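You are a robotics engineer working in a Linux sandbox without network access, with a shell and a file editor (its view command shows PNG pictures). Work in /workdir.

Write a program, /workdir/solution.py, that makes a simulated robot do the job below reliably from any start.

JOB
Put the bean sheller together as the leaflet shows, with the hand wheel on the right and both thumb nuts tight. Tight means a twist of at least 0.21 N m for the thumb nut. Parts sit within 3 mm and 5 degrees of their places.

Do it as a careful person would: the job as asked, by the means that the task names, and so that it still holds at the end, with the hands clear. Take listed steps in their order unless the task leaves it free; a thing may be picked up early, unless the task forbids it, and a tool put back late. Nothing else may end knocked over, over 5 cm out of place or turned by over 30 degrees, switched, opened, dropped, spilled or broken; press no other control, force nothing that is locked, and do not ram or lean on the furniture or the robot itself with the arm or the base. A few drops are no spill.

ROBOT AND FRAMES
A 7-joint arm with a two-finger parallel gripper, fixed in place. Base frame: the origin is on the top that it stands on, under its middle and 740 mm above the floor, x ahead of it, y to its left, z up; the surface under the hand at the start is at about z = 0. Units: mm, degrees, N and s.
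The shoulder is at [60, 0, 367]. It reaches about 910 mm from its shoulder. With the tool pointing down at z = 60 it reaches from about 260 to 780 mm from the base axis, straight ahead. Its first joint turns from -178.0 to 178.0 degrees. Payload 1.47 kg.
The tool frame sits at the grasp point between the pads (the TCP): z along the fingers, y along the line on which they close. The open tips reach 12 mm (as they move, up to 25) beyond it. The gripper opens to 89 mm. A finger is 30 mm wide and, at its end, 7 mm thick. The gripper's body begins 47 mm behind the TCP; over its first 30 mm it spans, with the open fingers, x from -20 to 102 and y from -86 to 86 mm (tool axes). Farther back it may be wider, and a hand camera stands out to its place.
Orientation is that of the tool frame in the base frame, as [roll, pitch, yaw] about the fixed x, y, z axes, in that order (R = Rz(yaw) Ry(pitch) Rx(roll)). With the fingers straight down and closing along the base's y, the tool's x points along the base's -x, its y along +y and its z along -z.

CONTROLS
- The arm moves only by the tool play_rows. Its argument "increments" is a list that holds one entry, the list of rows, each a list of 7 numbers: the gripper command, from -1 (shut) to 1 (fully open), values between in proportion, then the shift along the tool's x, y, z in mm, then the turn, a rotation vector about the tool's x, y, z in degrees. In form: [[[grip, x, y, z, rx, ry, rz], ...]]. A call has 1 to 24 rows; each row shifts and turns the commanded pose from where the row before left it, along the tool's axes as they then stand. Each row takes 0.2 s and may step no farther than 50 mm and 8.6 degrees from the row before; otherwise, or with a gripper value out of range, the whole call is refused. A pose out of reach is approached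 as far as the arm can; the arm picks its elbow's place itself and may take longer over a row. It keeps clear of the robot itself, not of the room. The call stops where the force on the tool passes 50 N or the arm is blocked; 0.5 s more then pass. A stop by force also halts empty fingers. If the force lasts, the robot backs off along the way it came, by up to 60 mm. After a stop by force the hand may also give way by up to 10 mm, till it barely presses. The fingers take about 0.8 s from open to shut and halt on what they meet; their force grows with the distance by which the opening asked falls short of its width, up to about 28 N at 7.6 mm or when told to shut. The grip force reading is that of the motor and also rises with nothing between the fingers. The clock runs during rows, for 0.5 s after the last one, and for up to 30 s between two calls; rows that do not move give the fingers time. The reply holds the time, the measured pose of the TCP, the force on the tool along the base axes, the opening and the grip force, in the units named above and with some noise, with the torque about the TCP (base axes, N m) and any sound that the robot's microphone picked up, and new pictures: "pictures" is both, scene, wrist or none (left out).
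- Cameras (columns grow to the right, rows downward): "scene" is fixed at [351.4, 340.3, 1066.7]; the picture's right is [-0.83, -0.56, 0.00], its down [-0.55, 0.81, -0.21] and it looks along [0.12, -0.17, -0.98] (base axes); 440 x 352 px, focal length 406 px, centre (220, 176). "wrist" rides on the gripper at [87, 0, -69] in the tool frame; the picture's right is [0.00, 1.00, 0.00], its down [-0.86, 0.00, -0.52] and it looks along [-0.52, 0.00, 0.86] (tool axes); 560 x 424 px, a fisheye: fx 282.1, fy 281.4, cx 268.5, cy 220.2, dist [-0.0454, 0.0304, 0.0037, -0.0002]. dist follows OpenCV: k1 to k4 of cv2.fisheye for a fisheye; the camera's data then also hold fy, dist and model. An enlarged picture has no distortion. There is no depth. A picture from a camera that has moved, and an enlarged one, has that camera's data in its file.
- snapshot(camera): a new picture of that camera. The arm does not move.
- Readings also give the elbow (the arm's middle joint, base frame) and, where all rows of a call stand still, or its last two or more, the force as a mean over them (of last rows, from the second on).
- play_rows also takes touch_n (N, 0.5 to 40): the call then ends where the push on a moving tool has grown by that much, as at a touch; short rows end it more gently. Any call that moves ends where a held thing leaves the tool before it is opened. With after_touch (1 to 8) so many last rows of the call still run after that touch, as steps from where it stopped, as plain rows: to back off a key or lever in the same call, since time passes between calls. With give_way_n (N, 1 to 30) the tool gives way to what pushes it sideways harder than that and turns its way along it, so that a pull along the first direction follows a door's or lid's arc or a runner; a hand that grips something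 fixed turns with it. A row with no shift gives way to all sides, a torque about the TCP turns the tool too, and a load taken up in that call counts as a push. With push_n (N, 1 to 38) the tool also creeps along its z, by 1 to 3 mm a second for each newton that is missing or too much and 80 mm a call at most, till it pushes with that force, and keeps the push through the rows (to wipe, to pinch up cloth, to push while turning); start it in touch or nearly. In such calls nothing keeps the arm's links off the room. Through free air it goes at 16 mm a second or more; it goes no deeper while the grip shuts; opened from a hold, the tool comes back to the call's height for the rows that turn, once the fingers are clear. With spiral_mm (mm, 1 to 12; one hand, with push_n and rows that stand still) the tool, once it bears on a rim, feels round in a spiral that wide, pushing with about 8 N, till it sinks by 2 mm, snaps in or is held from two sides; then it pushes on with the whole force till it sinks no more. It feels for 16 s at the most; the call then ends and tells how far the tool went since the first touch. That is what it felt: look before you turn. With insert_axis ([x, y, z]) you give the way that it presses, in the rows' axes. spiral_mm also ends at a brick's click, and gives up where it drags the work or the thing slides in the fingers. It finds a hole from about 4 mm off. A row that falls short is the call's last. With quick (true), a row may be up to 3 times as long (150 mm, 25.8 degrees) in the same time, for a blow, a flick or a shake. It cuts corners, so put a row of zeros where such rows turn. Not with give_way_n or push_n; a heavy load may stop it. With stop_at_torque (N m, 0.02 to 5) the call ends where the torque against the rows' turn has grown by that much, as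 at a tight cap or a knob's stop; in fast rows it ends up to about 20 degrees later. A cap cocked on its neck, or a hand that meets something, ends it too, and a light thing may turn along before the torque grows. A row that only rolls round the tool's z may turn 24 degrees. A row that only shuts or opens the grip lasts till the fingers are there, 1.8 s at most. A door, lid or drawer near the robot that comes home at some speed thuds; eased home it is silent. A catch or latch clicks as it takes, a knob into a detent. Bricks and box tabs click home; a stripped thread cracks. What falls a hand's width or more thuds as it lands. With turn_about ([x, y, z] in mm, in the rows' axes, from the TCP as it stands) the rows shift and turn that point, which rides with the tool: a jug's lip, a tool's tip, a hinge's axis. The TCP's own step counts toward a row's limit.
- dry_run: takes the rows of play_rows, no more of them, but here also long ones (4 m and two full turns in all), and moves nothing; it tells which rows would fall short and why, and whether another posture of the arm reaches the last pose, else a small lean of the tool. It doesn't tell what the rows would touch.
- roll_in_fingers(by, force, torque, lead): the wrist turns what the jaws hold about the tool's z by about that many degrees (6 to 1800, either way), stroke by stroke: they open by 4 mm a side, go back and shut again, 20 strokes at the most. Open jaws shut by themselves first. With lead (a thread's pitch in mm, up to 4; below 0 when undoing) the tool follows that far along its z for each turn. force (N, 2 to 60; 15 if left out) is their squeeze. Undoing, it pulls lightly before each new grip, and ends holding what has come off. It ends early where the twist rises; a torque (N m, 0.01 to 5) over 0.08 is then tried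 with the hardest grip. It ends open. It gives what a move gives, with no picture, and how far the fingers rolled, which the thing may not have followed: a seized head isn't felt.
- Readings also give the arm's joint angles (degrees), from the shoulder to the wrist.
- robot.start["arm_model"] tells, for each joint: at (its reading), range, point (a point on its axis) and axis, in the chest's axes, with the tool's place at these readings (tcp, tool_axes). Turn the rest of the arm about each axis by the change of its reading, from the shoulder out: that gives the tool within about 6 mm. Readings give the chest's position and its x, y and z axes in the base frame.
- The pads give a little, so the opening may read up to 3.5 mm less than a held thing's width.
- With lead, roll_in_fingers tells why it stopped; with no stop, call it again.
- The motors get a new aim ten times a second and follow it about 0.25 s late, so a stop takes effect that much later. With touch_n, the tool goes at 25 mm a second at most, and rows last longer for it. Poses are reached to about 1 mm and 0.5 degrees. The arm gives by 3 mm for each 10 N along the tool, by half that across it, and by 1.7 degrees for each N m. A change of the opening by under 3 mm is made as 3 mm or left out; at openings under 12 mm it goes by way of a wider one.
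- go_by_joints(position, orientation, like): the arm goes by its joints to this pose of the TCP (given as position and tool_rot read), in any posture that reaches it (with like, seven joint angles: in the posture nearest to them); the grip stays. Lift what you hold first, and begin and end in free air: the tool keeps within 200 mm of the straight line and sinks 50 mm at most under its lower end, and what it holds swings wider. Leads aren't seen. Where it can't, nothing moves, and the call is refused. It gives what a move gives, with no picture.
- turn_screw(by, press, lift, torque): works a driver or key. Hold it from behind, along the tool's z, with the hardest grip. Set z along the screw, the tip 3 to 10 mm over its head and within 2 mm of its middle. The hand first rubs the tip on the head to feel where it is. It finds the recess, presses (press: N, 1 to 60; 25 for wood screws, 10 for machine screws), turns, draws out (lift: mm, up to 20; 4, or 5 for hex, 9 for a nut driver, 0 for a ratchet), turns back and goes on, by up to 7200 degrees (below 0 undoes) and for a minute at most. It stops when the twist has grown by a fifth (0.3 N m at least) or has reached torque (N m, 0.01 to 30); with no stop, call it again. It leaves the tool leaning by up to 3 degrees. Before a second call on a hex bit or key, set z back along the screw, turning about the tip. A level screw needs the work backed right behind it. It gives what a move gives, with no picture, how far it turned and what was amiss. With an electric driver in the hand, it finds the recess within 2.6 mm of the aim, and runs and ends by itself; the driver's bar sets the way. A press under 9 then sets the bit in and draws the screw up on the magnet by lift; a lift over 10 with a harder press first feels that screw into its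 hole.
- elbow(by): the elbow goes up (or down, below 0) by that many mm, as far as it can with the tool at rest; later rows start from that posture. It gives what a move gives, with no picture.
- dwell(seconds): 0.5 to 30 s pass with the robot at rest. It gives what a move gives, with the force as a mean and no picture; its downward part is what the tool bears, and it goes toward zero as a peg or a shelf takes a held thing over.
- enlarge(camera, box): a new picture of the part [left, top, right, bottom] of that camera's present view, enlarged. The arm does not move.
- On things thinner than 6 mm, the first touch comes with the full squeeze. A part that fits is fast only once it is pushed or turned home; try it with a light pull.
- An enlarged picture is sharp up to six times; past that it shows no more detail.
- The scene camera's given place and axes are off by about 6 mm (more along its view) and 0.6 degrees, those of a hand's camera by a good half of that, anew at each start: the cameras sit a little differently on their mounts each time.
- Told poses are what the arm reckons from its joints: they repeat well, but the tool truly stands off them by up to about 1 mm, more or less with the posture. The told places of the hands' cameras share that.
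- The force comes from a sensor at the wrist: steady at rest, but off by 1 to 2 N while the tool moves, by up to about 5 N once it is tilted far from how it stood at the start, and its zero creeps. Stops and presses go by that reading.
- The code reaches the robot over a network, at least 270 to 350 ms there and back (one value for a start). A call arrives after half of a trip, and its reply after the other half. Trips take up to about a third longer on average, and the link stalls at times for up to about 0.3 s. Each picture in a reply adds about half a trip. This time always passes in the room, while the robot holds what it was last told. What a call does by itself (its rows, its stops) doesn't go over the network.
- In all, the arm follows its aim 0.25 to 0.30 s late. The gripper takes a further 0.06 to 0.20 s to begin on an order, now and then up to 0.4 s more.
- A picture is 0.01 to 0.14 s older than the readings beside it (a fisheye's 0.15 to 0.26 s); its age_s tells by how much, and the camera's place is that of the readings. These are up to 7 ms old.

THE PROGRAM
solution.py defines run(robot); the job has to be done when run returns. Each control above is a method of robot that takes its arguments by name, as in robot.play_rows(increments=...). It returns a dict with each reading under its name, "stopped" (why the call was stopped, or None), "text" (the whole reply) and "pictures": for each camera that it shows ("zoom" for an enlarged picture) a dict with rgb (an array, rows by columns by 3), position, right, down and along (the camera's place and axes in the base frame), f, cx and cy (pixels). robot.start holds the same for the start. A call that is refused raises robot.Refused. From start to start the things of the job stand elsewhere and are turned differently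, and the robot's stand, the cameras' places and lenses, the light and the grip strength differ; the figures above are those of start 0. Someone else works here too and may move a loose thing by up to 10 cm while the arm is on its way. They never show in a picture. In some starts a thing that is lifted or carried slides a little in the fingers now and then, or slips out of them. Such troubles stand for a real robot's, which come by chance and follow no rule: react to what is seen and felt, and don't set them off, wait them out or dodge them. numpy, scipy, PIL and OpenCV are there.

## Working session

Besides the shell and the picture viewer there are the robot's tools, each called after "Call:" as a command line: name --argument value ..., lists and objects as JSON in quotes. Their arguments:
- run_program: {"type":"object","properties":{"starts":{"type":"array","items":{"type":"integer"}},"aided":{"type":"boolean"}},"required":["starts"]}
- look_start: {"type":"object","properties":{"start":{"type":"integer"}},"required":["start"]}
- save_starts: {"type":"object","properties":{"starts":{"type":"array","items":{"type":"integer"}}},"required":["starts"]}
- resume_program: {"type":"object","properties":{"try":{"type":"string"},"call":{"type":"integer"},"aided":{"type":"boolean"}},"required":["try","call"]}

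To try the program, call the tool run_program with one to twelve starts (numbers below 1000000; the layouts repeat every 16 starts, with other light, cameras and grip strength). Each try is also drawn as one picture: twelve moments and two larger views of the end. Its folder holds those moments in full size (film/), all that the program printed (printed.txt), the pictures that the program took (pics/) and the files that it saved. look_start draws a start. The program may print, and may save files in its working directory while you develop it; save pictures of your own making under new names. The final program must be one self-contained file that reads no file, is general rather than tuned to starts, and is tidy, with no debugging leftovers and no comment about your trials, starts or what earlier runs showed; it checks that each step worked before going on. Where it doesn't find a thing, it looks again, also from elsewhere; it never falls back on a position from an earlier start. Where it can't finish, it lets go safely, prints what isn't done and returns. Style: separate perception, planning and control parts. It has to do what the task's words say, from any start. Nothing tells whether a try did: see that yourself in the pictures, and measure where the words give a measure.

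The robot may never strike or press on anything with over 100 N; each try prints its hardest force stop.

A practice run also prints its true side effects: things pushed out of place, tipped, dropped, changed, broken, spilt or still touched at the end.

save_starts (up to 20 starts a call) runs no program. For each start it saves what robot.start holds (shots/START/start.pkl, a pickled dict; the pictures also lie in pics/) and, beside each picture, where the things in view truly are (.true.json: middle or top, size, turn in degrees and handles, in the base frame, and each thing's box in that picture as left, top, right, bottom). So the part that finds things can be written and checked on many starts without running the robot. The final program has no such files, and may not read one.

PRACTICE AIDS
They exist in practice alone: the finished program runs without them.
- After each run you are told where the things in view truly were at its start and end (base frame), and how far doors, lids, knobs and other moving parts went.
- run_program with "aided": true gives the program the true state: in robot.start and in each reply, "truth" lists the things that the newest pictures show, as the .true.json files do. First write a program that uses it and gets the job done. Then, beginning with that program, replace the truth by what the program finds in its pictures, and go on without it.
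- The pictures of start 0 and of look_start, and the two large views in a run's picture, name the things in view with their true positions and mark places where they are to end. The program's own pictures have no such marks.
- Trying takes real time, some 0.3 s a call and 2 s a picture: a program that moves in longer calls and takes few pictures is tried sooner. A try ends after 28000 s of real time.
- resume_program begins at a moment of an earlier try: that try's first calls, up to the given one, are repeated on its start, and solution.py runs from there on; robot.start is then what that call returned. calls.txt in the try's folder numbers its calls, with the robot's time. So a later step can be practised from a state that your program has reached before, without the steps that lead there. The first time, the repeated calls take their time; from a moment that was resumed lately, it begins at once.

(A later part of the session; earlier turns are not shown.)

```bash
cd /workdir && wc -l src/*.py && cat build.py && ls dev && ls -d */ | head -50
```

```text
   176 src/00_head.py
   111 src/10_shapes.py
   215 src/15_parts.py
   214 src/20_vision.py
   122 src/22_fit.py
   322 src/24_chart.py
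    85 src/40_kin.py
   423 src/42_plan.py
   235 src/50_arm.py
   203 src/55_scout.py
   310 src/60_job.py
  2416 total
import sys,glob
files=sorted(glob.glob('src/*.py'))
extra=sys.argv[1:]
open('solution.py','w').write(''.join(open(f).read() for f in files+extra))
base.py
bear.py
ctl0.py
dropset.py
dump.py
e1.py
e2.py
e3.py
e4.py
e5.py
e6.py
e7.py
e8.py
few.py
flip.py
job0.py
models0.py
surv.py
tap.py
truth.py
dev/
old028/
pics/
runs/
shots/
src/
src_032/
start0/
states/
v/
```

```bash
cd /workdir && cat src/55_scout.py
```

```text
# --------------------------------------------------------------------------
# Control: looking for things and measuring them
# --------------------------------------------------------------------------

class Scout:
    """Takes the pictures that keep the world up to date."""
    KINDS = (GUARD, DRIVE_ROLLER, PRESSURE_ROLLER, REST, BEARING, NUT, CHUTE)
    SWEEPS = ((380, 0), (500, 0), (420, 180))  # the radius of the hand's arc, and the camera's turn

    def __init__(self, arm, world):
        self.arm, self.world = arm, world
        self.palette, self.calibrated = None, False
        self.doubted, self.mishap_spots = set(), []

    def doubt(self, kind):
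        """Forget the loose things of a kind, and from now on look for one more of them, in case one is mistaken."""
        self.world.things = [thing for thing in self.world.things if thing.kind is not kind]
        self.doubted.add(kind)

    def held(self):
        load = self.world.load
        return [(load.kind.shape, self.arm.tool @ load.place)] if load else []

    def survey(self, seat):
        """Find all things afresh, and look again from elsewhere while a part of the seat's kind is missing."""
        world, untouched, frame_seen = self.world, self.palette is None, False
        views = self.look_round() if untouched else []
        for spot in self.mishap_spots[-1:]:
            views += self.look_from(lookouts(Room(world), spot, self.arm.opening, height=SWEEP_HEIGHT)[:3])
        for radius, roll in self.SWEEPS:
            views += self.look_from(sweep(Room(world), radius, roll, self.arm))
            frame_seen = views and self.identify(views, seat, untouched)
            if frame_seen and world.lacking(seat.kind) <= 0:
                return
        if not frame_seen or not (seat in world.built or world.of_kind(seat.kind)):
            raise Lost(f"the frame or a {seat.kind.name} is not to be seen")

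    def look(self):
        view = self.arm.look()
        view.hidden_by += self.held()
        return view

    def look_from(self, postures_in_turn):
        """Wide pictures from those of some postures that the arm can get to."""
        views = []
        for joints in postures_in_turn:
            with suppress(Blocked):
                travel(self.arm, self.world, joints)
                views.append(self.look())
        return views

    def look_round(self):
        """Learn the table's colour and the walls' places from where the hand starts."""
        self.arm.rise_to(SWEEP_HEIGHT)
        views = []
        for last in (-120, 0, 120):
            self.arm.swing(np.r_[self.arm.joints[:6], last])
            views.append(self.look())
        self.palette = Palette(views)
        self.chart(views)
        return views

    def chart(self, views):
        """Chart the table, taking all on it for clutter but the leaflets and the frame as it was last seen."""
        world = self.world
        for view in views:
            view.mount = self.arm.camera.mount
        chart = Chart(views, self.palette)
        leaflets = chart.leaflets()
        chart.claim([leaflet.body for leaflet in leaflets])
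        world.things, world.clutter = world.of_kind(FRAME) + leaflets, chart.clutter()
        world.table_edges, world.walls = chart.edges, chart.walls
        return chart

    def identify(self, views, seat, untouched):
        """Work out what the views show, with a closer look at what is new; False if the frame is not among them."""
        world, earlier = self.world, self.world.things
        chart = self.chart(views)
        frame = self.find(FRAME, chart, [], upright=True)
        if frame is None:
            return False
        world.things = world.of_kind(LEAFLET) + [frame]
        if not self.calibrated:
            self.calibrate()
            chart = self.chart(views)
        chart.add_layers(np.linalg.norm(chart.cells - frame.middle, axis=-1) < 140, (80, 105, 130))
        chart.claim([frame.body] + world.built_bodies())
        for kind in self.KINDS:
            for thing in earlier:
                if thing.kind is kind and agreement(thing, chart.views, chart.labels) > CONVINCING:
                    world.things.append(thing)
                    chart.claim([thing.body])
        world.clutter = chart.clutter()
        if not untouched and seat not in world.built and world.lacking(seat.kind) > 0:
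            self.look_for_arrival(seat, chart)
        for kind in self.KINDS:
            tried, upright, surplus = [], untouched or not kind.tumbled, kind is seat.kind and kind in self.doubted
            while world.lacking(kind) + surplus > 0 and (thing := self.find(kind, chart, tried, upright)):
                world.things.append(thing)
                chart.claim([thing.body])
        world.clutter = chart.clutter()
        return True

    def look_for_arrival(self, seat, chart):
        """See whether a missing part has fallen into its seat."""
        with suppress(Blocked):
            fit = self.inspect(seat, seat.place)
            if fit.support > seat.shown:
                self.world.built[seat] = seat.place
                chart.claim([(seat.kind.shape, fit.place)])

    def find(self, kind, chart, tried, upright):
        """Look closely at the likely spots for a kind of thing until one shows it, noting those that don't."""
        near = self.world.frame.middle if self.world.of_kind(FRAME) else 400 * X

        def unlikelihood(spot):
            cells, size = spot
            ways = np.linalg.norm(cells.mean(0) - [near, *self.mishap_spots], axis=1)
            return abs(np.log(size)) + ways[0] / 300 + (ways.min() / 150 if self.mishap_spots else 0)

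        for cells, _ in sorted(chart.spots(kind), key=unlikelihood):
            middle = cells.mean(0)
            if len(tried) < 8 and all(np.linalg.norm(middle - other) > kind.shape.radius + 10 for other in tried):
                if thing := self.examine(kind, chart, cells, upright):
                    return thing
                tried.append(middle)
        return None

    def examine(self, kind, chart, cells, upright):
        """The thing of this kind at a patch of cells, or None. One view may do if it is sure to be `upright`."""
        world, middle, views = self.world, cells.mean(0), []
        riders = world.riders if kind is FRAME else lambda place: []
        for joints in lookouts(Room(world), middle, self.arm.opening, chart.known)[:3]:
            with suppress(Blocked):
                travel(self.arm, world, joints)
                views.append(self.arm.look_closely(np.vstack([cells, circle(middle, kind.shape.radius)]), 22))
                views[-1].hidden_by += self.held()
                if upright and (thing := chart.standing(kind, middle, views[-1], riders)):
                    return thing
        return chart.fallen(kind, middle, views) if kind.tumbled and len(views) > 1 else None

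    def calibrate(self):
        """Find the camera's true seat on the hand, from pictures of the frame."""
        frame, views = self.world.frame, []
        for joints in sorted(lookouts(Room(self.world), frame.middle, self.arm.opening)[:3], key=lambda j: -j[6]):
            travel(self.arm, self.world, joints)
            views.append(self.arm.look_closely(carry(frame.place, FRAME.shape.corners), 16))
        self.arm.camera.mount, frame.place = calibrate(FRAME.shape, frame.place, views)
        self.calibrated = True

    def measure(self, thing):
        """Measure a thing afresh from where the hand is."""
        shape, others = thing.kind.shape, self.world.bodies(thing) + self.held()
        view = self.arm.look_closely(carry(thing.place, shape.corners), 14)
        fit = track(shape, thing.place, view, others, ON_TABLE, ((4, 0), (9, 6)))
        if fit.support < CONVINCING:
            raise Trouble(f"the {thing.kind.name} is not where it was")
        thing.place = fit.place

    def _fit_load(self, view):
        (shape, guess), = self.held()
        between_pads = Leeway((2.5, 2.5, 0.5), (0.7, 0.7, 3), self.arm.tool[:3, [2, 0, 1]])
        fit = track(shape, guess, view, self.world.bodies(), between_pads, ((0, 0), (6, 8), (14, 30)))
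        if fit.support < 0.3:
            raise Trouble(f"the {self.world.load.kind.name} has moved in the fingers")
        self.world.load.place = inverse(self.arm.tool) @ fit.place

    def measure_load(self):
        """Measure how the held part sits between the pads."""
        self.arm.settle()
        check_load(self.arm, self.world)
        (shape, guess), = self.held()
        self._fit_load(self.arm.look_closely(carry(guess, shape.corners), 14))

    def align(self):
        """Measure the held part and the frame just under it in one picture, where their errors cancel."""
        self.arm.settle()
        check_load(self.arm, self.world)
        frame, ((shape, guess),) = self.world.frame, self.held()
        corners = carry(guess, shape.corners)
        view = self.arm.look_closely(np.vstack([corners, corners - 14 * Z]), 16)
        self._fit_load(view)
        frame.place = refine(FRAME.shape, frame.place, [view], self.world.bodies(frame) + self.held(),
                             Leeway((1, 1, 0.3), (0.03, 0.03, 0.1))).place

    def inspect(self, seat, place):
        """The best fit for a part that is in a seat, at its pose `place` in the frame, or on its way there."""
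        arm, world, shape = self.arm, self.world, seat.kind.shape
        middle = carry(world.frame.place @ place, shape.middle)
        if np.linalg.norm(arm.tool[:3, 3] - middle) > 190 or np.linalg.norm((arm.tool[:3, 3] - middle)[:2]) > 60:
            postures_near = lookouts(Room(world), middle, arm.opening, world.bodies(seat), INSPECT_HEIGHT)
            if not postures_near:
                raise Blocked("the camera can't get a view of it")
            travel(arm, world, postures_near[0])
        self.measure(world.frame)
        seated, others = world.frame.place @ place, world.bodies(seat)
        corners = carry(seated, shape.corners)
        view = arm.look_closely(np.vstack([corners, corners + seat.entry * Z]), 12)
        fits = [refine(shape, shift(z=height) @ seated, [view], others, Leeway((0.5, 0.5, 2), (1.5, 1.5, 1.5)))
                for height in np.arange(0, seat.entry + 3, 3)]
        return max(fits, key=lambda fit: fit.support)
```

```bash
cd /workdir && cat src/60_job.py
```

```text
# --------------------------------------------------------------------------
# The job
# --------------------------------------------------------------------------

class Job:
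    ATTEMPTS, SEARCHES = 20, 3
    FIRM_PUSH = 42.0
    SNUG, TIGHT_ENOUGH, TIGHT = 0.12, 0.26, 0.33  # N m
    FEELING_OFFSETS = [(0, 0), (0, 0), (0.8, 0), (-0.8, 0), (0, 1), (0, -1), (1.6, 0), (-1.6, 0)]

    def __init__(self, robot):
        self.arm, self.world = Arm(robot), World()
        self.scout = Scout(self.arm, self.world)
        self.in_doubt, self.tried = True, []
        self.mishaps = (Trouble, robot.Refused, ValueError, IndexError, cv2.error)

    def assemble(self):
        """Build the parts in, in the leaflet's order, and return the seats that are not done."""
        for done, seat in enumerate(SEATS):
            if not self.fill(seat):
                return SEATS[done:]
        return []

    def fill(self, seat):
        """Try to get a part into a seat, taking stock after each mishap, and tell whether it is there."""
        searches = 0
        for _ in range(self.ATTEMPTS):
            try:
                if self.in_doubt:
                    self.take_stock(seat)
                if seat not in self.world.built:
                    self.bring(seat)
                if seat in self.world.built:
                    self.secure(seat)
                    return True
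            except self.mishaps as mishap:
                print(f"{seat.name}: {mishap}")
                self.in_doubt = True
                if not isinstance(mishap, Lost):
                    self.scout.mishap_spots.append(self.arm.tool[:3, 3] * (1, 1, 0))
                elif (searches := searches + 1) == self.SEARCHES:
                    break
        return False

    def take_stock(self, seat):
        """Get the hand empty and see how things stand."""
        self.back_out()
        with suppress(Trouble):
            self.put_down()
        self.scout.survey(seat)
        self.put_down()
        self.in_doubt = False

    def back_out(self):
        """Go straight up to where the hand is free to travel."""
        self.arm.rise_to(raised(self.arm.aim, self.arm.opening, self.world.load)[2, 3])

    # Moving a part

    def bring(self, seat):
        """Take a part to its seat or, if none lies well for that, lay one down in a better way."""
        world = self.world
        transfer = plan_transfer(world, seat, self.tried)
        if transfer is None:
            self.scout.doubt(seat.kind)
            self.tried.clear()
            raise Lost(f"no {seat.kind.name} is within reach")
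        self.tried.append((transfer.load.grip, transfer.thing.middle))
        self.pick(transfer.thing, transfer.load, transfer.pick)
        self.scout.measure_load()
        self.back_out()
        if transfer.place is None:
            self.put_down()
        else:
            self.build_in(seat, transfer.place)

    def pick(self, thing, load, planned):
        arm, world, name, as_planned = self.arm, self.world, thing.kind.name, inverse(thing.place)

        def following(tool):
            return thing.place @ as_planned @ tool

        travel(arm, world, planned.joints)
        world.things.remove(thing)
        arm.open_to(load.grip.opening + min(1.5 * planned.spare, 7))
        self.scout.measure(thing)
        try:
            arm.line(following(planned.near))
            self.scout.measure(thing)
            if not arm.line(following(planned.tool), 10, touch_n=5):
                raise Trouble(f"the hand met something on its way to the {name}")
            arm.shut()
            if not -4.5 < arm.opening - load.grip.width < 2.5:
                arm.open_to(max(arm.opening + 5, load.grip.opening))
                raise Trouble(f"the fingers missed the {name}")
            world.load = load
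            if not arm.line(shift(z=LIFT) @ following(planned.tool), 6) and arm.stopped and holds(arm, load):
                self.let_go()
                raise Trouble(f"the {name} does not come free")
        finally:
            arm.line(following(planned.hover))
        check_load(arm, world)

    def let_go(self):
        self.arm.open_to(self.world.load.grip.opening)
        self.world.load = None

    def put_down(self):
        """Put what the hand holds, if anything, on a free spot of the table."""
        arm, world, load = self.arm, self.world, self.world.load
        if load is None:
            return
        planned = plan_putting_down(world, arm.tool)
        if planned is None:
            raise Trouble(f"there is no room to put the {load.kind.name} down")
        travel(arm, world, planned.joints)
        arm.line(planned.near)
        if arm.line(shift(z=6) @ planned.tool, 10, touch_n=4):
            arm.feel_down_to(planned.tool[2, 3] - min(lowest_point(planned.tool, arm.opening) - 1, 14))
        place, kept = arm.tool @ load.place, holds(arm, load)
        self.let_go()
        arm.line(planned.hover)
        if not kept:
            raise Trouble(f"the {load.kind.name} slipped out of the fingers")
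        world.things.append(Thing(load.kind, load.kind.settled(place, 20, 30)))

    # Building a part in

    def build_in(self, seat, place):
        """Lower the held part to its pose `place` in the frame, feeling about if it does not enter."""
        arm, world = self.arm, self.world
        travel(arm, world, self.way_in(seat, place).joints)
        self.scout.measure_load()
        self.scout.measure(world.frame)
        arm.line(self.way_in(seat, place).hover)
        if not arm.line(shift(z=seat.entry + 6) @ self.seated_tool(place), 10, touch_n=5):
            check_load(arm, world)
            raise Trouble(f"the {seat.kind.name} met something on its way in")
        aside = 0.0
        for offset in self.FEELING_OFFSETS:
            self.scout.align()
            self.way_in(seat, place)
            if seat.kind is BEARING:
                entered, aside = self.slide_in(seat, place, aside)
            else:
                entered = self.lower(seat, self.seated_tool(shift(*offset) @ place))
            check_load(arm, world)
            if entered:
                self.let_go()
                world.built[seat] = place
                return self.back_out()
            arm.rise_to(self.seated_tool(place)[2, 3] + seat.entry + 6)
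        self.tried.append((world.load.grip, None))
        raise Trouble(f"the {seat.kind.name} does not go in")

    def way_in(self, seat, place):
        found = seat_station(Room(self.world, grace=2.5), self.world.frame.place @ place, self.world.load, seat)
        if not found:
            raise Trouble(f"the {seat.kind.name} can't go in as it is held")
        return found

    def seated_tool(self, place):
        return self.world.frame.place @ place @ inverse(self.world.load.place)

    def lower(self, seat, seated):
        """Go down towards the tool's pose for the seated part, and tell whether the part went in."""
        arm = self.arm
        arm.sink_to(shift(z=seat.entry + 1) @ seated, self.world.load.place[:3, 3], (0.4, 0.4))
        arm.feel_down_to(seated[2, 3] - 1.5)
        return arm.tool[2, 3] - seated[2, 3] < seat.entered

    def slide_in(self, seat, place, aside):
        """Push a bearing into its slot, `aside` mm along the frame from where the pictures put that.

        Its flanges have half a millimetre of play on the posts. One that lands on a post stalls and bears
        off the middle; the result then is False, with the offset to try next.
        """
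        arm, frame = self.arm, self.world.frame.place
        seated, mouth = self.seated_tool(shift(aside) @ place), carry(frame @ place, seat.entry * Z)
        arm.sink_to(shift(z=seat.entry - 2) @ seated, self.world.load.place[:3, 3], (0.25, 0.7))
        arm.tare(readings=3)
        depths, levers, stalled = [0.0] * 3, [], False
        while depths[-1] < 11 and len(levers) < 25 and not stalled:
            arm.push_on(1.5, 0.5)
            depths.append(seated[2, 3] + seat.entry - arm.tool[2, 3])
            levers.append(arm.lever(mouth) @ frame[:3, 0])
            stalled = arm.push[2] > self.FIRM_PUSH or arm.push[2] > 27 and depths[-1] - depths[-4] < 0.45
        arm.ease_off()
        if not stalled:
            self.scout.measure_load()
            seated = self.seated_tool(place)
            if arm.tool[2, 3] - seated[2, 3] < seat.entered:
                self.push_home(seated)
                return True, aside
        return False, np.clip(aside + np.clip(0.09 * np.mean(levers[-4:]), -0.5, 0.5), -1.5, 1.5)

    def push_home(self, seated):
        """Push the held bearing down its slot, until the force grows well beyond its drag."""
        arm, level = self.arm, seated[2, 3]
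        deepest = deepest_push(Room(self.world), seated, self.world.load)
        arm.push_down(level + max(deepest, 2.5), self.FIRM_PUSH, slowly_below=level + 6)
        arm.push_down(level + deepest, min(arm.push[2] + 12, self.FIRM_PUSH), slowly_below=level + 6)
        arm.ease_off()

    def secure(self, seat):
        """See that a part sits right, after pressing it home or tightening it if it needs that."""
        found, height = self.inspect(seat)
        if seat.kind is NUT and height < seat.entered:
            self.tighten(seat)
            found, height = self.inspect(seat)
        elif seat.kind is BEARING and 1.2 < height < seat.entry - 3:
            self.press_home(seat, height)
            found, height = self.inspect(seat)
        if height > seat.entered:
            del self.world.built[seat]
            self.world.things.append(Thing(seat.kind, found))
        if height > 2.8:
            raise Trouble(f"it stands {height:.0f} mm too high")

    def inspect(self, seat):
        """The pose of the part in a seat, and how high it stands over its place."""
        world, middle = self.world, seat.kind.shape.middle
        fit = self.scout.inspect(seat, world.built[seat])
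        if fit.support < seat.shown:
            del world.built[seat]
            raise Trouble("it is not in its place")
        return fit.place, (carry(fit.place, middle) - carry(world.frame.place @ world.built[seat], middle))[2]

    def press_home(self, seat, height):
        arm, world = self.arm, self.world
        found = press_station(Room(world, seat), world.frame.place @ world.built[seat], arm.joints)
        if not found:
            raise Trouble("the fingers can't reach it to press it")
        travel(arm, world, found.joints)
        arm.open_to(PRESS_OPENING)
        ready = shift(z=max(height, seat.entry - BEARING_HEIGHT) + 2) @ found.tool
        arm.line(shift(z=6) @ ready, 10, touch_n=5)
        arm.sink_to(ready, tip_reach(PRESS_OPENING) * Z, (0.4, 1.0))
        arm.feel_down_to(found.tool[2, 3] - 3)
        arm.push_down(found.tool[2, 3] - 3, self.FIRM_PUSH, slowly_below=found.tool[2, 3] + 5)
        arm.ease_off()
        arm.open_to(PRESS_OPENING + 6)
        self.back_out()
        arm.open_to(30)

    # Tightening a nut

    def tighten(self, seat):
        arm, world = self.arm, self.world
        start, sweep = plan_strokes(Room(world), world.frame.place @ seat.place)
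        if not start:
            raise Trouble("the fingers can't reach it to turn it")
        travel(arm, world, start.joints)
        arm.open_to(NUT_OPENING)
        if not arm.line(start.tool, 5, touch_n=5):
            raise Trouble("the fingers do not go round it")
        snug = False
        for _ in range(int(3600 / sweep) + 6):
            arm.tare()
            arm.shut()
            if arm.opening < 20:
                break
            if snug:
                twist_held = self.draw_up(sweep)
                snug = twist_held > self.SNUG / 2
                if twist_held >= self.TIGHT_ENOUGH:
                    arm.open_to(NUT_OPENING)
                    return self.back_out()
            else:
                snug = not arm.roll(sweep, 1.3 * sweep / 360, stop_at_torque=self.SNUG)
            arm.open_to(NUT_OPENING)
            arm.roll_back(start.tool)
        arm.open_to(NUT_OPENING)
        raise Trouble("it does not get tight")

    def draw_up(self, sweep):
        """Turn on in small steps until the nut is tight, and return the greatest twist that it held."""
        most = 0.0
        for _ in range(min(int(sweep / 3), 16)):
            self.arm.roll(3)
            most = max(most, self.arm.push[5])
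            if most >= self.TIGHT:
                break
        return most

    # Leaving

    def withdraw(self):
        """Put down what is still held, if need be on whatever is under it, and take the hand well clear."""
        arm = self.arm
        self.back_out()
        with suppress(*self.mishaps):
            self.put_down()
        if self.world.load:
            arm.feel_down_to(0)
            self.let_go()
            self.back_out()
        arm.rise_to(arm.aim[2, 3] + 100)


def run(robot):
    job = Job(robot)
    undone = job.assemble()
    job.withdraw()
    if undone:
        print("Not done:", ", ".join(seat.name for seat in undone))
    else:
        print("The bean sheller is assembled and both thumb nuts are tight.")
```

```bash
cd /workdir && cat src/00_head.py src/50_arm.py
```

```text
"""Assemble the bean sheller.

The file has five parts: geometry, the parts' shapes, perception, planning and
control; the job itself comes last. Units are mm, degrees and N, and a pose is
a 4 x 4 matrix in the base frame unless a name says otherwise.
"""
import copy
import itertools
from contextlib import suppress
from dataclasses import dataclass, field, replace
from functools import cached_property, lru_cache, partial

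import cv2
import numpy as np
from scipy.spatial import ConvexHull
from scipy.spatial.transform import Rotation


# --------------------------------------------------------------------------
# Geometry
# --------------------------------------------------------------------------

X, Y, Z = np.eye(3)


def pose(position=(0, 0, 0), rotation=None):
    matrix = np.eye(4)
    matrix[:3, 3] = position
    if rotation is not None:
        matrix[:3, :3] = rotation
    return matrix


def shift(x=0.0, y=0.0, z=0.0):
    return pose((x, y, z))


def turn(axis, degrees):
    """The pose that turns about a unit axis through the origin."""
    return pose(rotation=cv2.Rodrigues(np.radians(degrees) * np.asarray(axis, float))[0])


def twist(vector):
    """The pose for a small shift (mm) and rotation vector (radians)."""
    return pose(vector[:3], cv2.Rodrigues(np.array(vector[3:], float))[0])


def inverse(matrix):
    return pose(-matrix[:3, :3].T @ matrix[:3, 3], matrix[:3, :3].T)


def carry(matrix, points):
    return np.asarray(points, float) @ matrix[:3, :3].T + matrix[:3, 3]


def unit(vectors):
    return vectors / np.maximum(np.linalg.norm(vectors, axis=-1, keepdims=True), 1e-9)


def rotation_vector(matrix):
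    return Rotation.from_matrix(matrix[:3, :3]).as_rotvec()


def angle_between(a, b):
    return float(np.degrees(np.arccos(np.clip(unit(a) @ unit(b), -1, 1))))


def heading(vector):
    return float(np.degrees(np.arctan2(vector[1], vector[0])))


def wrap(degrees):
    return (degrees + 180) % 360 - 180


def blend(start, end, share):
    """The pose that lies the given share of the way from start to end."""
    swing = rotation_vector(inverse(start) @ end) * share
    return pose(start[:3, 3] + (end[:3, 3] - start[:3, 3]) * share,
                start[:3, :3] @ cv2.Rodrigues(swing)[0])


def box(x, y, z):
    return np.array(list(itertools.product(x, y, z)), float)


def prism(x, outline):
    """An outline in the y-z plane drawn out along x."""
    return np.array([(a, b, c) for a in x for b, c in outline], float)


def lathe(profile, axis, sides=32):
    """A round body about the x or z axis from (place along the axis, radius) pairs."""
    angles = np.arange(sides) * 2 * np.pi / sides
    points = np.array([(radius * np.cos(a), radius * np.sin(a), along)
                       for along, radius in profile for a in angles])
    return points[:, [2, 0, 1]] if axis == "x" else points


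def circle(centre, radius):
    return lathe([(0, radius)], "z", 20) + centre


def surface_points(pieces, spacing):
    """Points strewn over the faces of convex pieces, their corners among them."""
    points = []
    for corners in pieces:
        for triangle in corners[ConvexHull(corners).simplices]:
            count = int(np.linalg.norm(triangle - np.roll(triangle, 1, 0), axis=1).max() / spacing) + 1
            shares = np.array([(i, j, count - i - j) for i in range(count + 1) for j in range(count + 1 - i)])
            points.append(shares @ triangle / count)
    points = np.vstack(points)
    _, distinct = np.unique(np.round(points / spacing).astype(int), axis=0, return_index=True)
    return np.vstack([points[distinct]] + list(pieces))


class Shape:
    """A union of convex pieces, each of one colour, with lines drawn on it."""

    def __init__(self, pieces, marks=()):
        self.pieces = [corners for _, corners in pieces]
        self.colours = [colour for colour, _ in pieces]
        self.corners = np.vstack(self.pieces + list(marks))
        self.low, self.high = self.corners.min(0), self.corners.max(0)
        self.middle = (self.low + self.high) / 2
        self.radius = float(np.linalg.norm(self.corners - self.middle, axis=1).max())
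        planes, self.first_plane, edges, normals, base = [], [], [], [], 0
        for corners in self.pieces:
            hull = ConvexHull(corners)
            self.first_plane.append(len(planes))
            _, distinct = np.unique(hull.equations.round(4) + 0.0, axis=0, return_index=True)
            planes.extend(hull.equations[distinct])
            for face, neighbours in enumerate(hull.neighbors):
                for corner, other in enumerate(neighbours):
                    sides = hull.equations[[face, other], :3]
                    if face < other and sides[0] @ sides[1] < 0.9999:
                        edges.append(base + np.delete(hull.simplices[face], corner))
                        normals.append(sides)
            base += len(corners)
        self.drawn = np.arange(len(edges) + sum(map(len, marks))) >= len(edges)
        for loop in marks:
            edges.extend(base + np.array([i, (i + 1) % len(loop)]) for i in range(len(loop)))
            normals.extend([(Z, Z)] * len(loop))
            base += len(loop)
        self.planes, self.edges, self.edge_normals = map(np.array, (planes, edges, normals))
        self.sharp = np.einsum("ij,ij->i", *self.edge_normals.transpose(1, 0, 2)) < 0.8

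    @cached_property
    def skin(self):
        return surface_points(self.pieces, 6)

    @cached_property
    def wires(self):
        """Points along the lines between each piece's corners, for a lens that bends them."""
        shares = np.linspace(0, 1, 7)[:, None, None, None]
        return [corners if len(corners) > 16 else (corners * shares + corners[:, None] * (1 - shares)).reshape(-1, 3)
                for corners in self.pieces]

    def lowest(self, place):
        return float(carry(place, self.corners)[:, 2].min())

    def cast(self, origin, rays):
        """How far along each ray the shape is met (inf for a miss), and the normal there."""
        slope = rays @ self.planes[:, :3].T
        height = self.planes[:, :3] @ origin + self.planes[:, 3]
        reach = -height / np.where(np.abs(slope) < 1e-12, 1e-12, slope)
        entries = np.where(slope < 0, reach, -np.inf)
        enter = np.maximum.reduceat(entries, self.first_plane, axis=1)
        leave = np.minimum.reduceat(np.where(slope < 0, np.inf, reach), self.first_plane, axis=1)
        depth = np.where((enter < leave) & (enter > 0), enter, np.inf).min(1)
        return depth, self.planes[np.abs(entries - np.nan_to_num(depth, posinf=0)[:, None]).argmin(1), :3]

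    def distance(self, points):
        """A lower bound of each point's distance from the shape; below 0 inside."""
        heights = points @ self.planes[:, :3].T + self.planes[:, 3]
        return np.maximum.reduceat(heights, self.first_plane, axis=1).min(1)


# --------------------------------------------------------------------------
# Control: the arm, the fingers and the hand camera
# --------------------------------------------------------------------------

class Trouble(Exception):
    """A step did not work."""


class Blocked(Trouble):
    """The arm has no free way to where it should go, and has not moved."""


class Lost(Trouble):
    """A thing is nowhere to be seen, or out of reach."""


class Arm:
    """Moves the robot and keeps its readings; `aim` is the pose that it was last told."""
    FULL_OPENING = 88.8
    GIVE, SIDE_GIVE = 0.3, 0.15  # mm that the arm yields for each newton, along the tool and across it

    def __init__(self, robot):
        self.robot, self.command = robot, 1.0
        self._note(robot.start)
        self.aim, self.zero = self.tool, self.wrench
        self.camera = Camera(robot.start["pictures"]["wrist"])
        self.camera_on_tool = inverse(self.tool) @ self.camera.told

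    def _note(self, reply):
        self.tool = pose(reply["position"], Rotation.from_euler("xyz", reply["tool_rot"], degrees=True).as_matrix())
        self.joints = np.array(reply["joint angles"], float)
        self.wrench = np.r_[reply.get("mean force", reply["force"]), reply["moment"]]
        self.opening, self.stopped, self.at_rest = reply["grip_width"], reply["stopped"], False

    @property
    def emptied(self):
        """Whether the last move ended because something left the fingers."""
        return "left the tool" in (self.stopped or "")

    def _near(self, target, distance, angle):
        miss = offset_between(target, self.tool, target[:3, 3])
        return np.linalg.norm(miss[:3]) < distance and np.linalg.norm(miss[3:]) < np.radians(angle)

    def _play(self, places, **options):
        """Play one row for each pose. Rows count to a tenth, so each makes up for the rounding before it."""
        rows, start = [], self.aim
        for place in places:
            change = inverse(self.aim) @ place
            row = np.round(np.r_[change[:3, 3], np.degrees(rotation_vector(change))], 1)
            self.aim = self.aim @ twist(np.r_[row[:3], np.radians(row[3:])])
            rows.append([self.command, *row.tolist()])
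        self._note(self.robot.play_rows(increments=[rows], **options))
        if self.stopped and "row's line" in self.stopped:
            way = self.aim[:3, 3] - start[:3, 3]
            self.aim = blend(start, self.aim, (self.tool[:3, 3] - start[:3, 3]) @ way / max(way @ way, 1e-6))
        elif self.stopped:
            self.aim = self.tool
        return not self.stopped

    def line(self, target, step=30.0, **options):
        """Go straight to a pose, in rows no longer than `step`, and tell whether the tool got there."""
        way = offset_between(self.aim, target, self.aim[:3, 3])
        count = int(max(np.linalg.norm(way[:3]) / step, np.degrees(np.linalg.norm(way[3:])) / 6)) + 1
        places = [blend(self.aim, target, (i + 1) / count) for i in range(count)]
        if not all(self._play(places[first:first + 24], **options) for first in range(0, count, 24)):
            return False
        if not self._near(target, 2.5, 1.5):
            self.settle()
        return self._near(target, 2.5, 1.5)

    def roll(self, degrees, advance=0.0, **options):
        """Turn about the tool's own axis while advancing along it."""
        count = int(abs(degrees) / 20) + 1
        shares = np.arange(1, count + 1) / count
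        return self._play([self.aim @ shift(z=advance * share) @ turn(Z, degrees * share) for share in shares], **options)

    def roll_back(self, start):
        """Go back to a pose from which the tool has rolled on, by the way that it came."""
        rolled = (heading((inverse(start) @ self.aim)[:3, 0]) + 30) % 360 - 30
        count = int(abs(rolled) / 22) + 1
        drift = self.aim @ turn(Z, -rolled)
        self._play([drift @ turn(Z, rolled * share) for share in np.linspace(1, 0, count + 1)[1:]] + [start])

    def sink_to(self, target, point, play):
        """Come down the last millimetres to a pose, keeping a point that rides on the tool over its place.

        The joints hold their line best on a way straight down, so misses are worked off on that way, and
        only those beyond `play`, which is given along the fingers' line of closing and across it.
        """
        axes = turn(Z, heading(target[:3, 1]))[:3, :2]
        self.line(shift(z=max(self.aim[2, 3] - target[2, 3], 5)) @ target, 10)
        self.tare()
        for rounds_left in (2, 1, 0):
            for _ in range(12):
                miss = (carry(target, point) - carry(self.tool, point)) @ axes
                if self.tool[2, 3] < target[2, 3] + 0.6 or self.push[2] > 6:
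                    break
                self._play([pose(axes @ np.where(np.abs(miss) > play, 0.8 * miss, 0) - 1.2 * Z) @ self.aim])
            if not rounds_left or (np.abs(miss) < 1.5 * np.array(play)).all():
                return
            self._play([shift(z=5) @ self.aim])

    def push_on(self, step, row, yielding=False):
        """Push `step` mm further down in rows no longer than `row`, if `yielding` with what pushes sideways."""
        aside = np.clip(self.push[:2] * self.SIDE_GIVE, -2, 2) * yielding
        target, count = shift(*aside, -step) @ self.aim, int(np.ceil(step / row))
        self._play([blend(self.aim, target, (i + 1) / count) for i in range(count)])
        return not self.stopped or self.emptied

    def push_down(self, height, most, slowly_below):
        """Push down until the tool is as low as `height` or the force reaches `most`."""
        for _ in range(80):
            left = self.tool[2, 3] - height
            step = np.clip(min((most + 3 - self.push[2]) * self.GIVE, left + 1), 1.5, 4)
            row = 0.5 if self.tool[2, 3] < slowly_below else 2
            if left < 0.4 or self.push[2] >= most or not self.push_on(step, row, yielding=True):
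                break

    def lever(self, point):
        """How far beside a point, on its level, the upward force on the tool bears."""
        moment = 1000 * self.push[3:] + np.cross(self.tool[:3, 3] - point, self.push[:3])
        return np.cross(Z, moment) / max(self.push[2], 1)

    def ease_off(self):
        """Take back a push, so that the tool stays where it is but no longer presses."""
        self.line(pose(self.tool[:3, 3], self.aim[:3, :3]), 4)

    def feel_down_to(self, height):
        """Go straight down, gently, as far as this height or the first touch."""
        self.line(shift(z=height - self.aim[2, 3]) @ self.aim, 3, touch_n=4)

    def rise_to(self, height):
        """Go straight up, and on from there if something leaves the fingers on the way."""
        for _ in range(3):
            self.line(shift(z=max(height - self.aim[2, 3], 0)) @ self.aim)
            if not self.emptied:
                break

    def _by_joints(self, joints):
        target = forward(joints)[0]
        self._note(self.robot.go_by_joints(
            position=target[:3, 3].tolist(), like=joints.tolist(),
            orientation=Rotation.from_matrix(target[:3, :3]).as_euler("xyz", degrees=True).tolist()))
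        self.aim = self.tool if self.stopped else target
        if not self._near(target, 3, 2):
            self.settle()
        return self._near(target, 3, 2)

    def _short_swing(self, joints):
        try:
            arrived = self._by_joints(joints)
        except self.robot.Refused:
            arrived = self.line(forward(joints)[0])
        return arrived and posture_change(self.joints, joints) < 30

    def swing(self, joints):
        """Go to a posture by the joints, in short stages if that is refused, and tell whether the arm got there."""
        try:
            return self._by_joints(joints)
        except self.robot.Refused:
            stages = np.linspace(self.joints, joints, int(np.abs(joints - self.joints).max() / 25) + 2)[1:]
            return all(self._short_swing(stage) for stage in stages)

    def settle(self):
        """Let the arm come to rest."""
        if not self.at_rest:
            self._note(self.robot.dwell(seconds=0.5))
            self.at_rest = True
            if not self._near(self.aim, 0.9, 0.7) and np.linalg.norm(self.push[:3]) < 2.5:
                self.aim = self.tool

    def tare(self, readings=1):
        self.settle()
        wrenches = [self.wrench]
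        while len(wrenches) < readings:
            self.at_rest = False
            self.settle()
            wrenches.append(self.wrench)
        self.zero = np.mean(wrenches, axis=0)

    @property
    def push(self):
        """The force and torque on the tool since it was last tared."""
        return self.wrench - self.zero

    def open_to(self, width):
        self.command = round(float(np.clip(2 * width / self.FULL_OPENING - 1, -1, 1)), 2)
        self._play([self.aim])

    def shut(self):
        self.open_to(0)

    def _view(self, reply, name):
        return View(reply["pictures"][name], self.camera.mount, [(hand_shape(round(self.opening)), self.tool)])

    def look(self):
        self.settle()
        return self._view(self.robot.snapshot(camera="wrist"), "wrist")

    def look_closely(self, points, margin):
        """An enlarged picture of these points and the margin (mm) round them."""
        self.settle()
        camera = self.camera
        camera.told = self.tool @ self.camera_on_tool
        pixels = camera.project(points)
        middle = (pixels.min(0) + pixels.max(0)) / 2
        if not camera.shows(middle, 5):
            return self.look()
        half = np.maximum(np.ptp(pixels, axis=0) / 2 + margin * camera.pixels_per_mm(points.mean(0)), 35)
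        corners = np.r_[np.maximum(middle - half, 0), np.minimum(middle + half, camera.size)]
        return self._view(self.robot.enlarge(camera="wrist", box=corners.astype(int).tolist()), "zoom")


def holds(arm, load):
    return arm.opening > min(load.grip.width - 6, 8)


def check_load(arm, world):
    if world.load and not holds(arm, world.load):
        name, world.load = world.load.kind.name, None
        raise Trouble(f"the {name} slipped out of the fingers")


def travel(arm, world, joints):
    """Go to a posture by a free route."""
    route = plan_route(Room(world), arm.joints, joints, arm.opening, world.load)
    if route is None:
        raise Blocked("the arm has no free way")
    for step in route:
        arrived = arm.swing(step)
        check_load(arm, world)
        if not arrived:
            raise Trouble("the arm did not get where it was sent")
```

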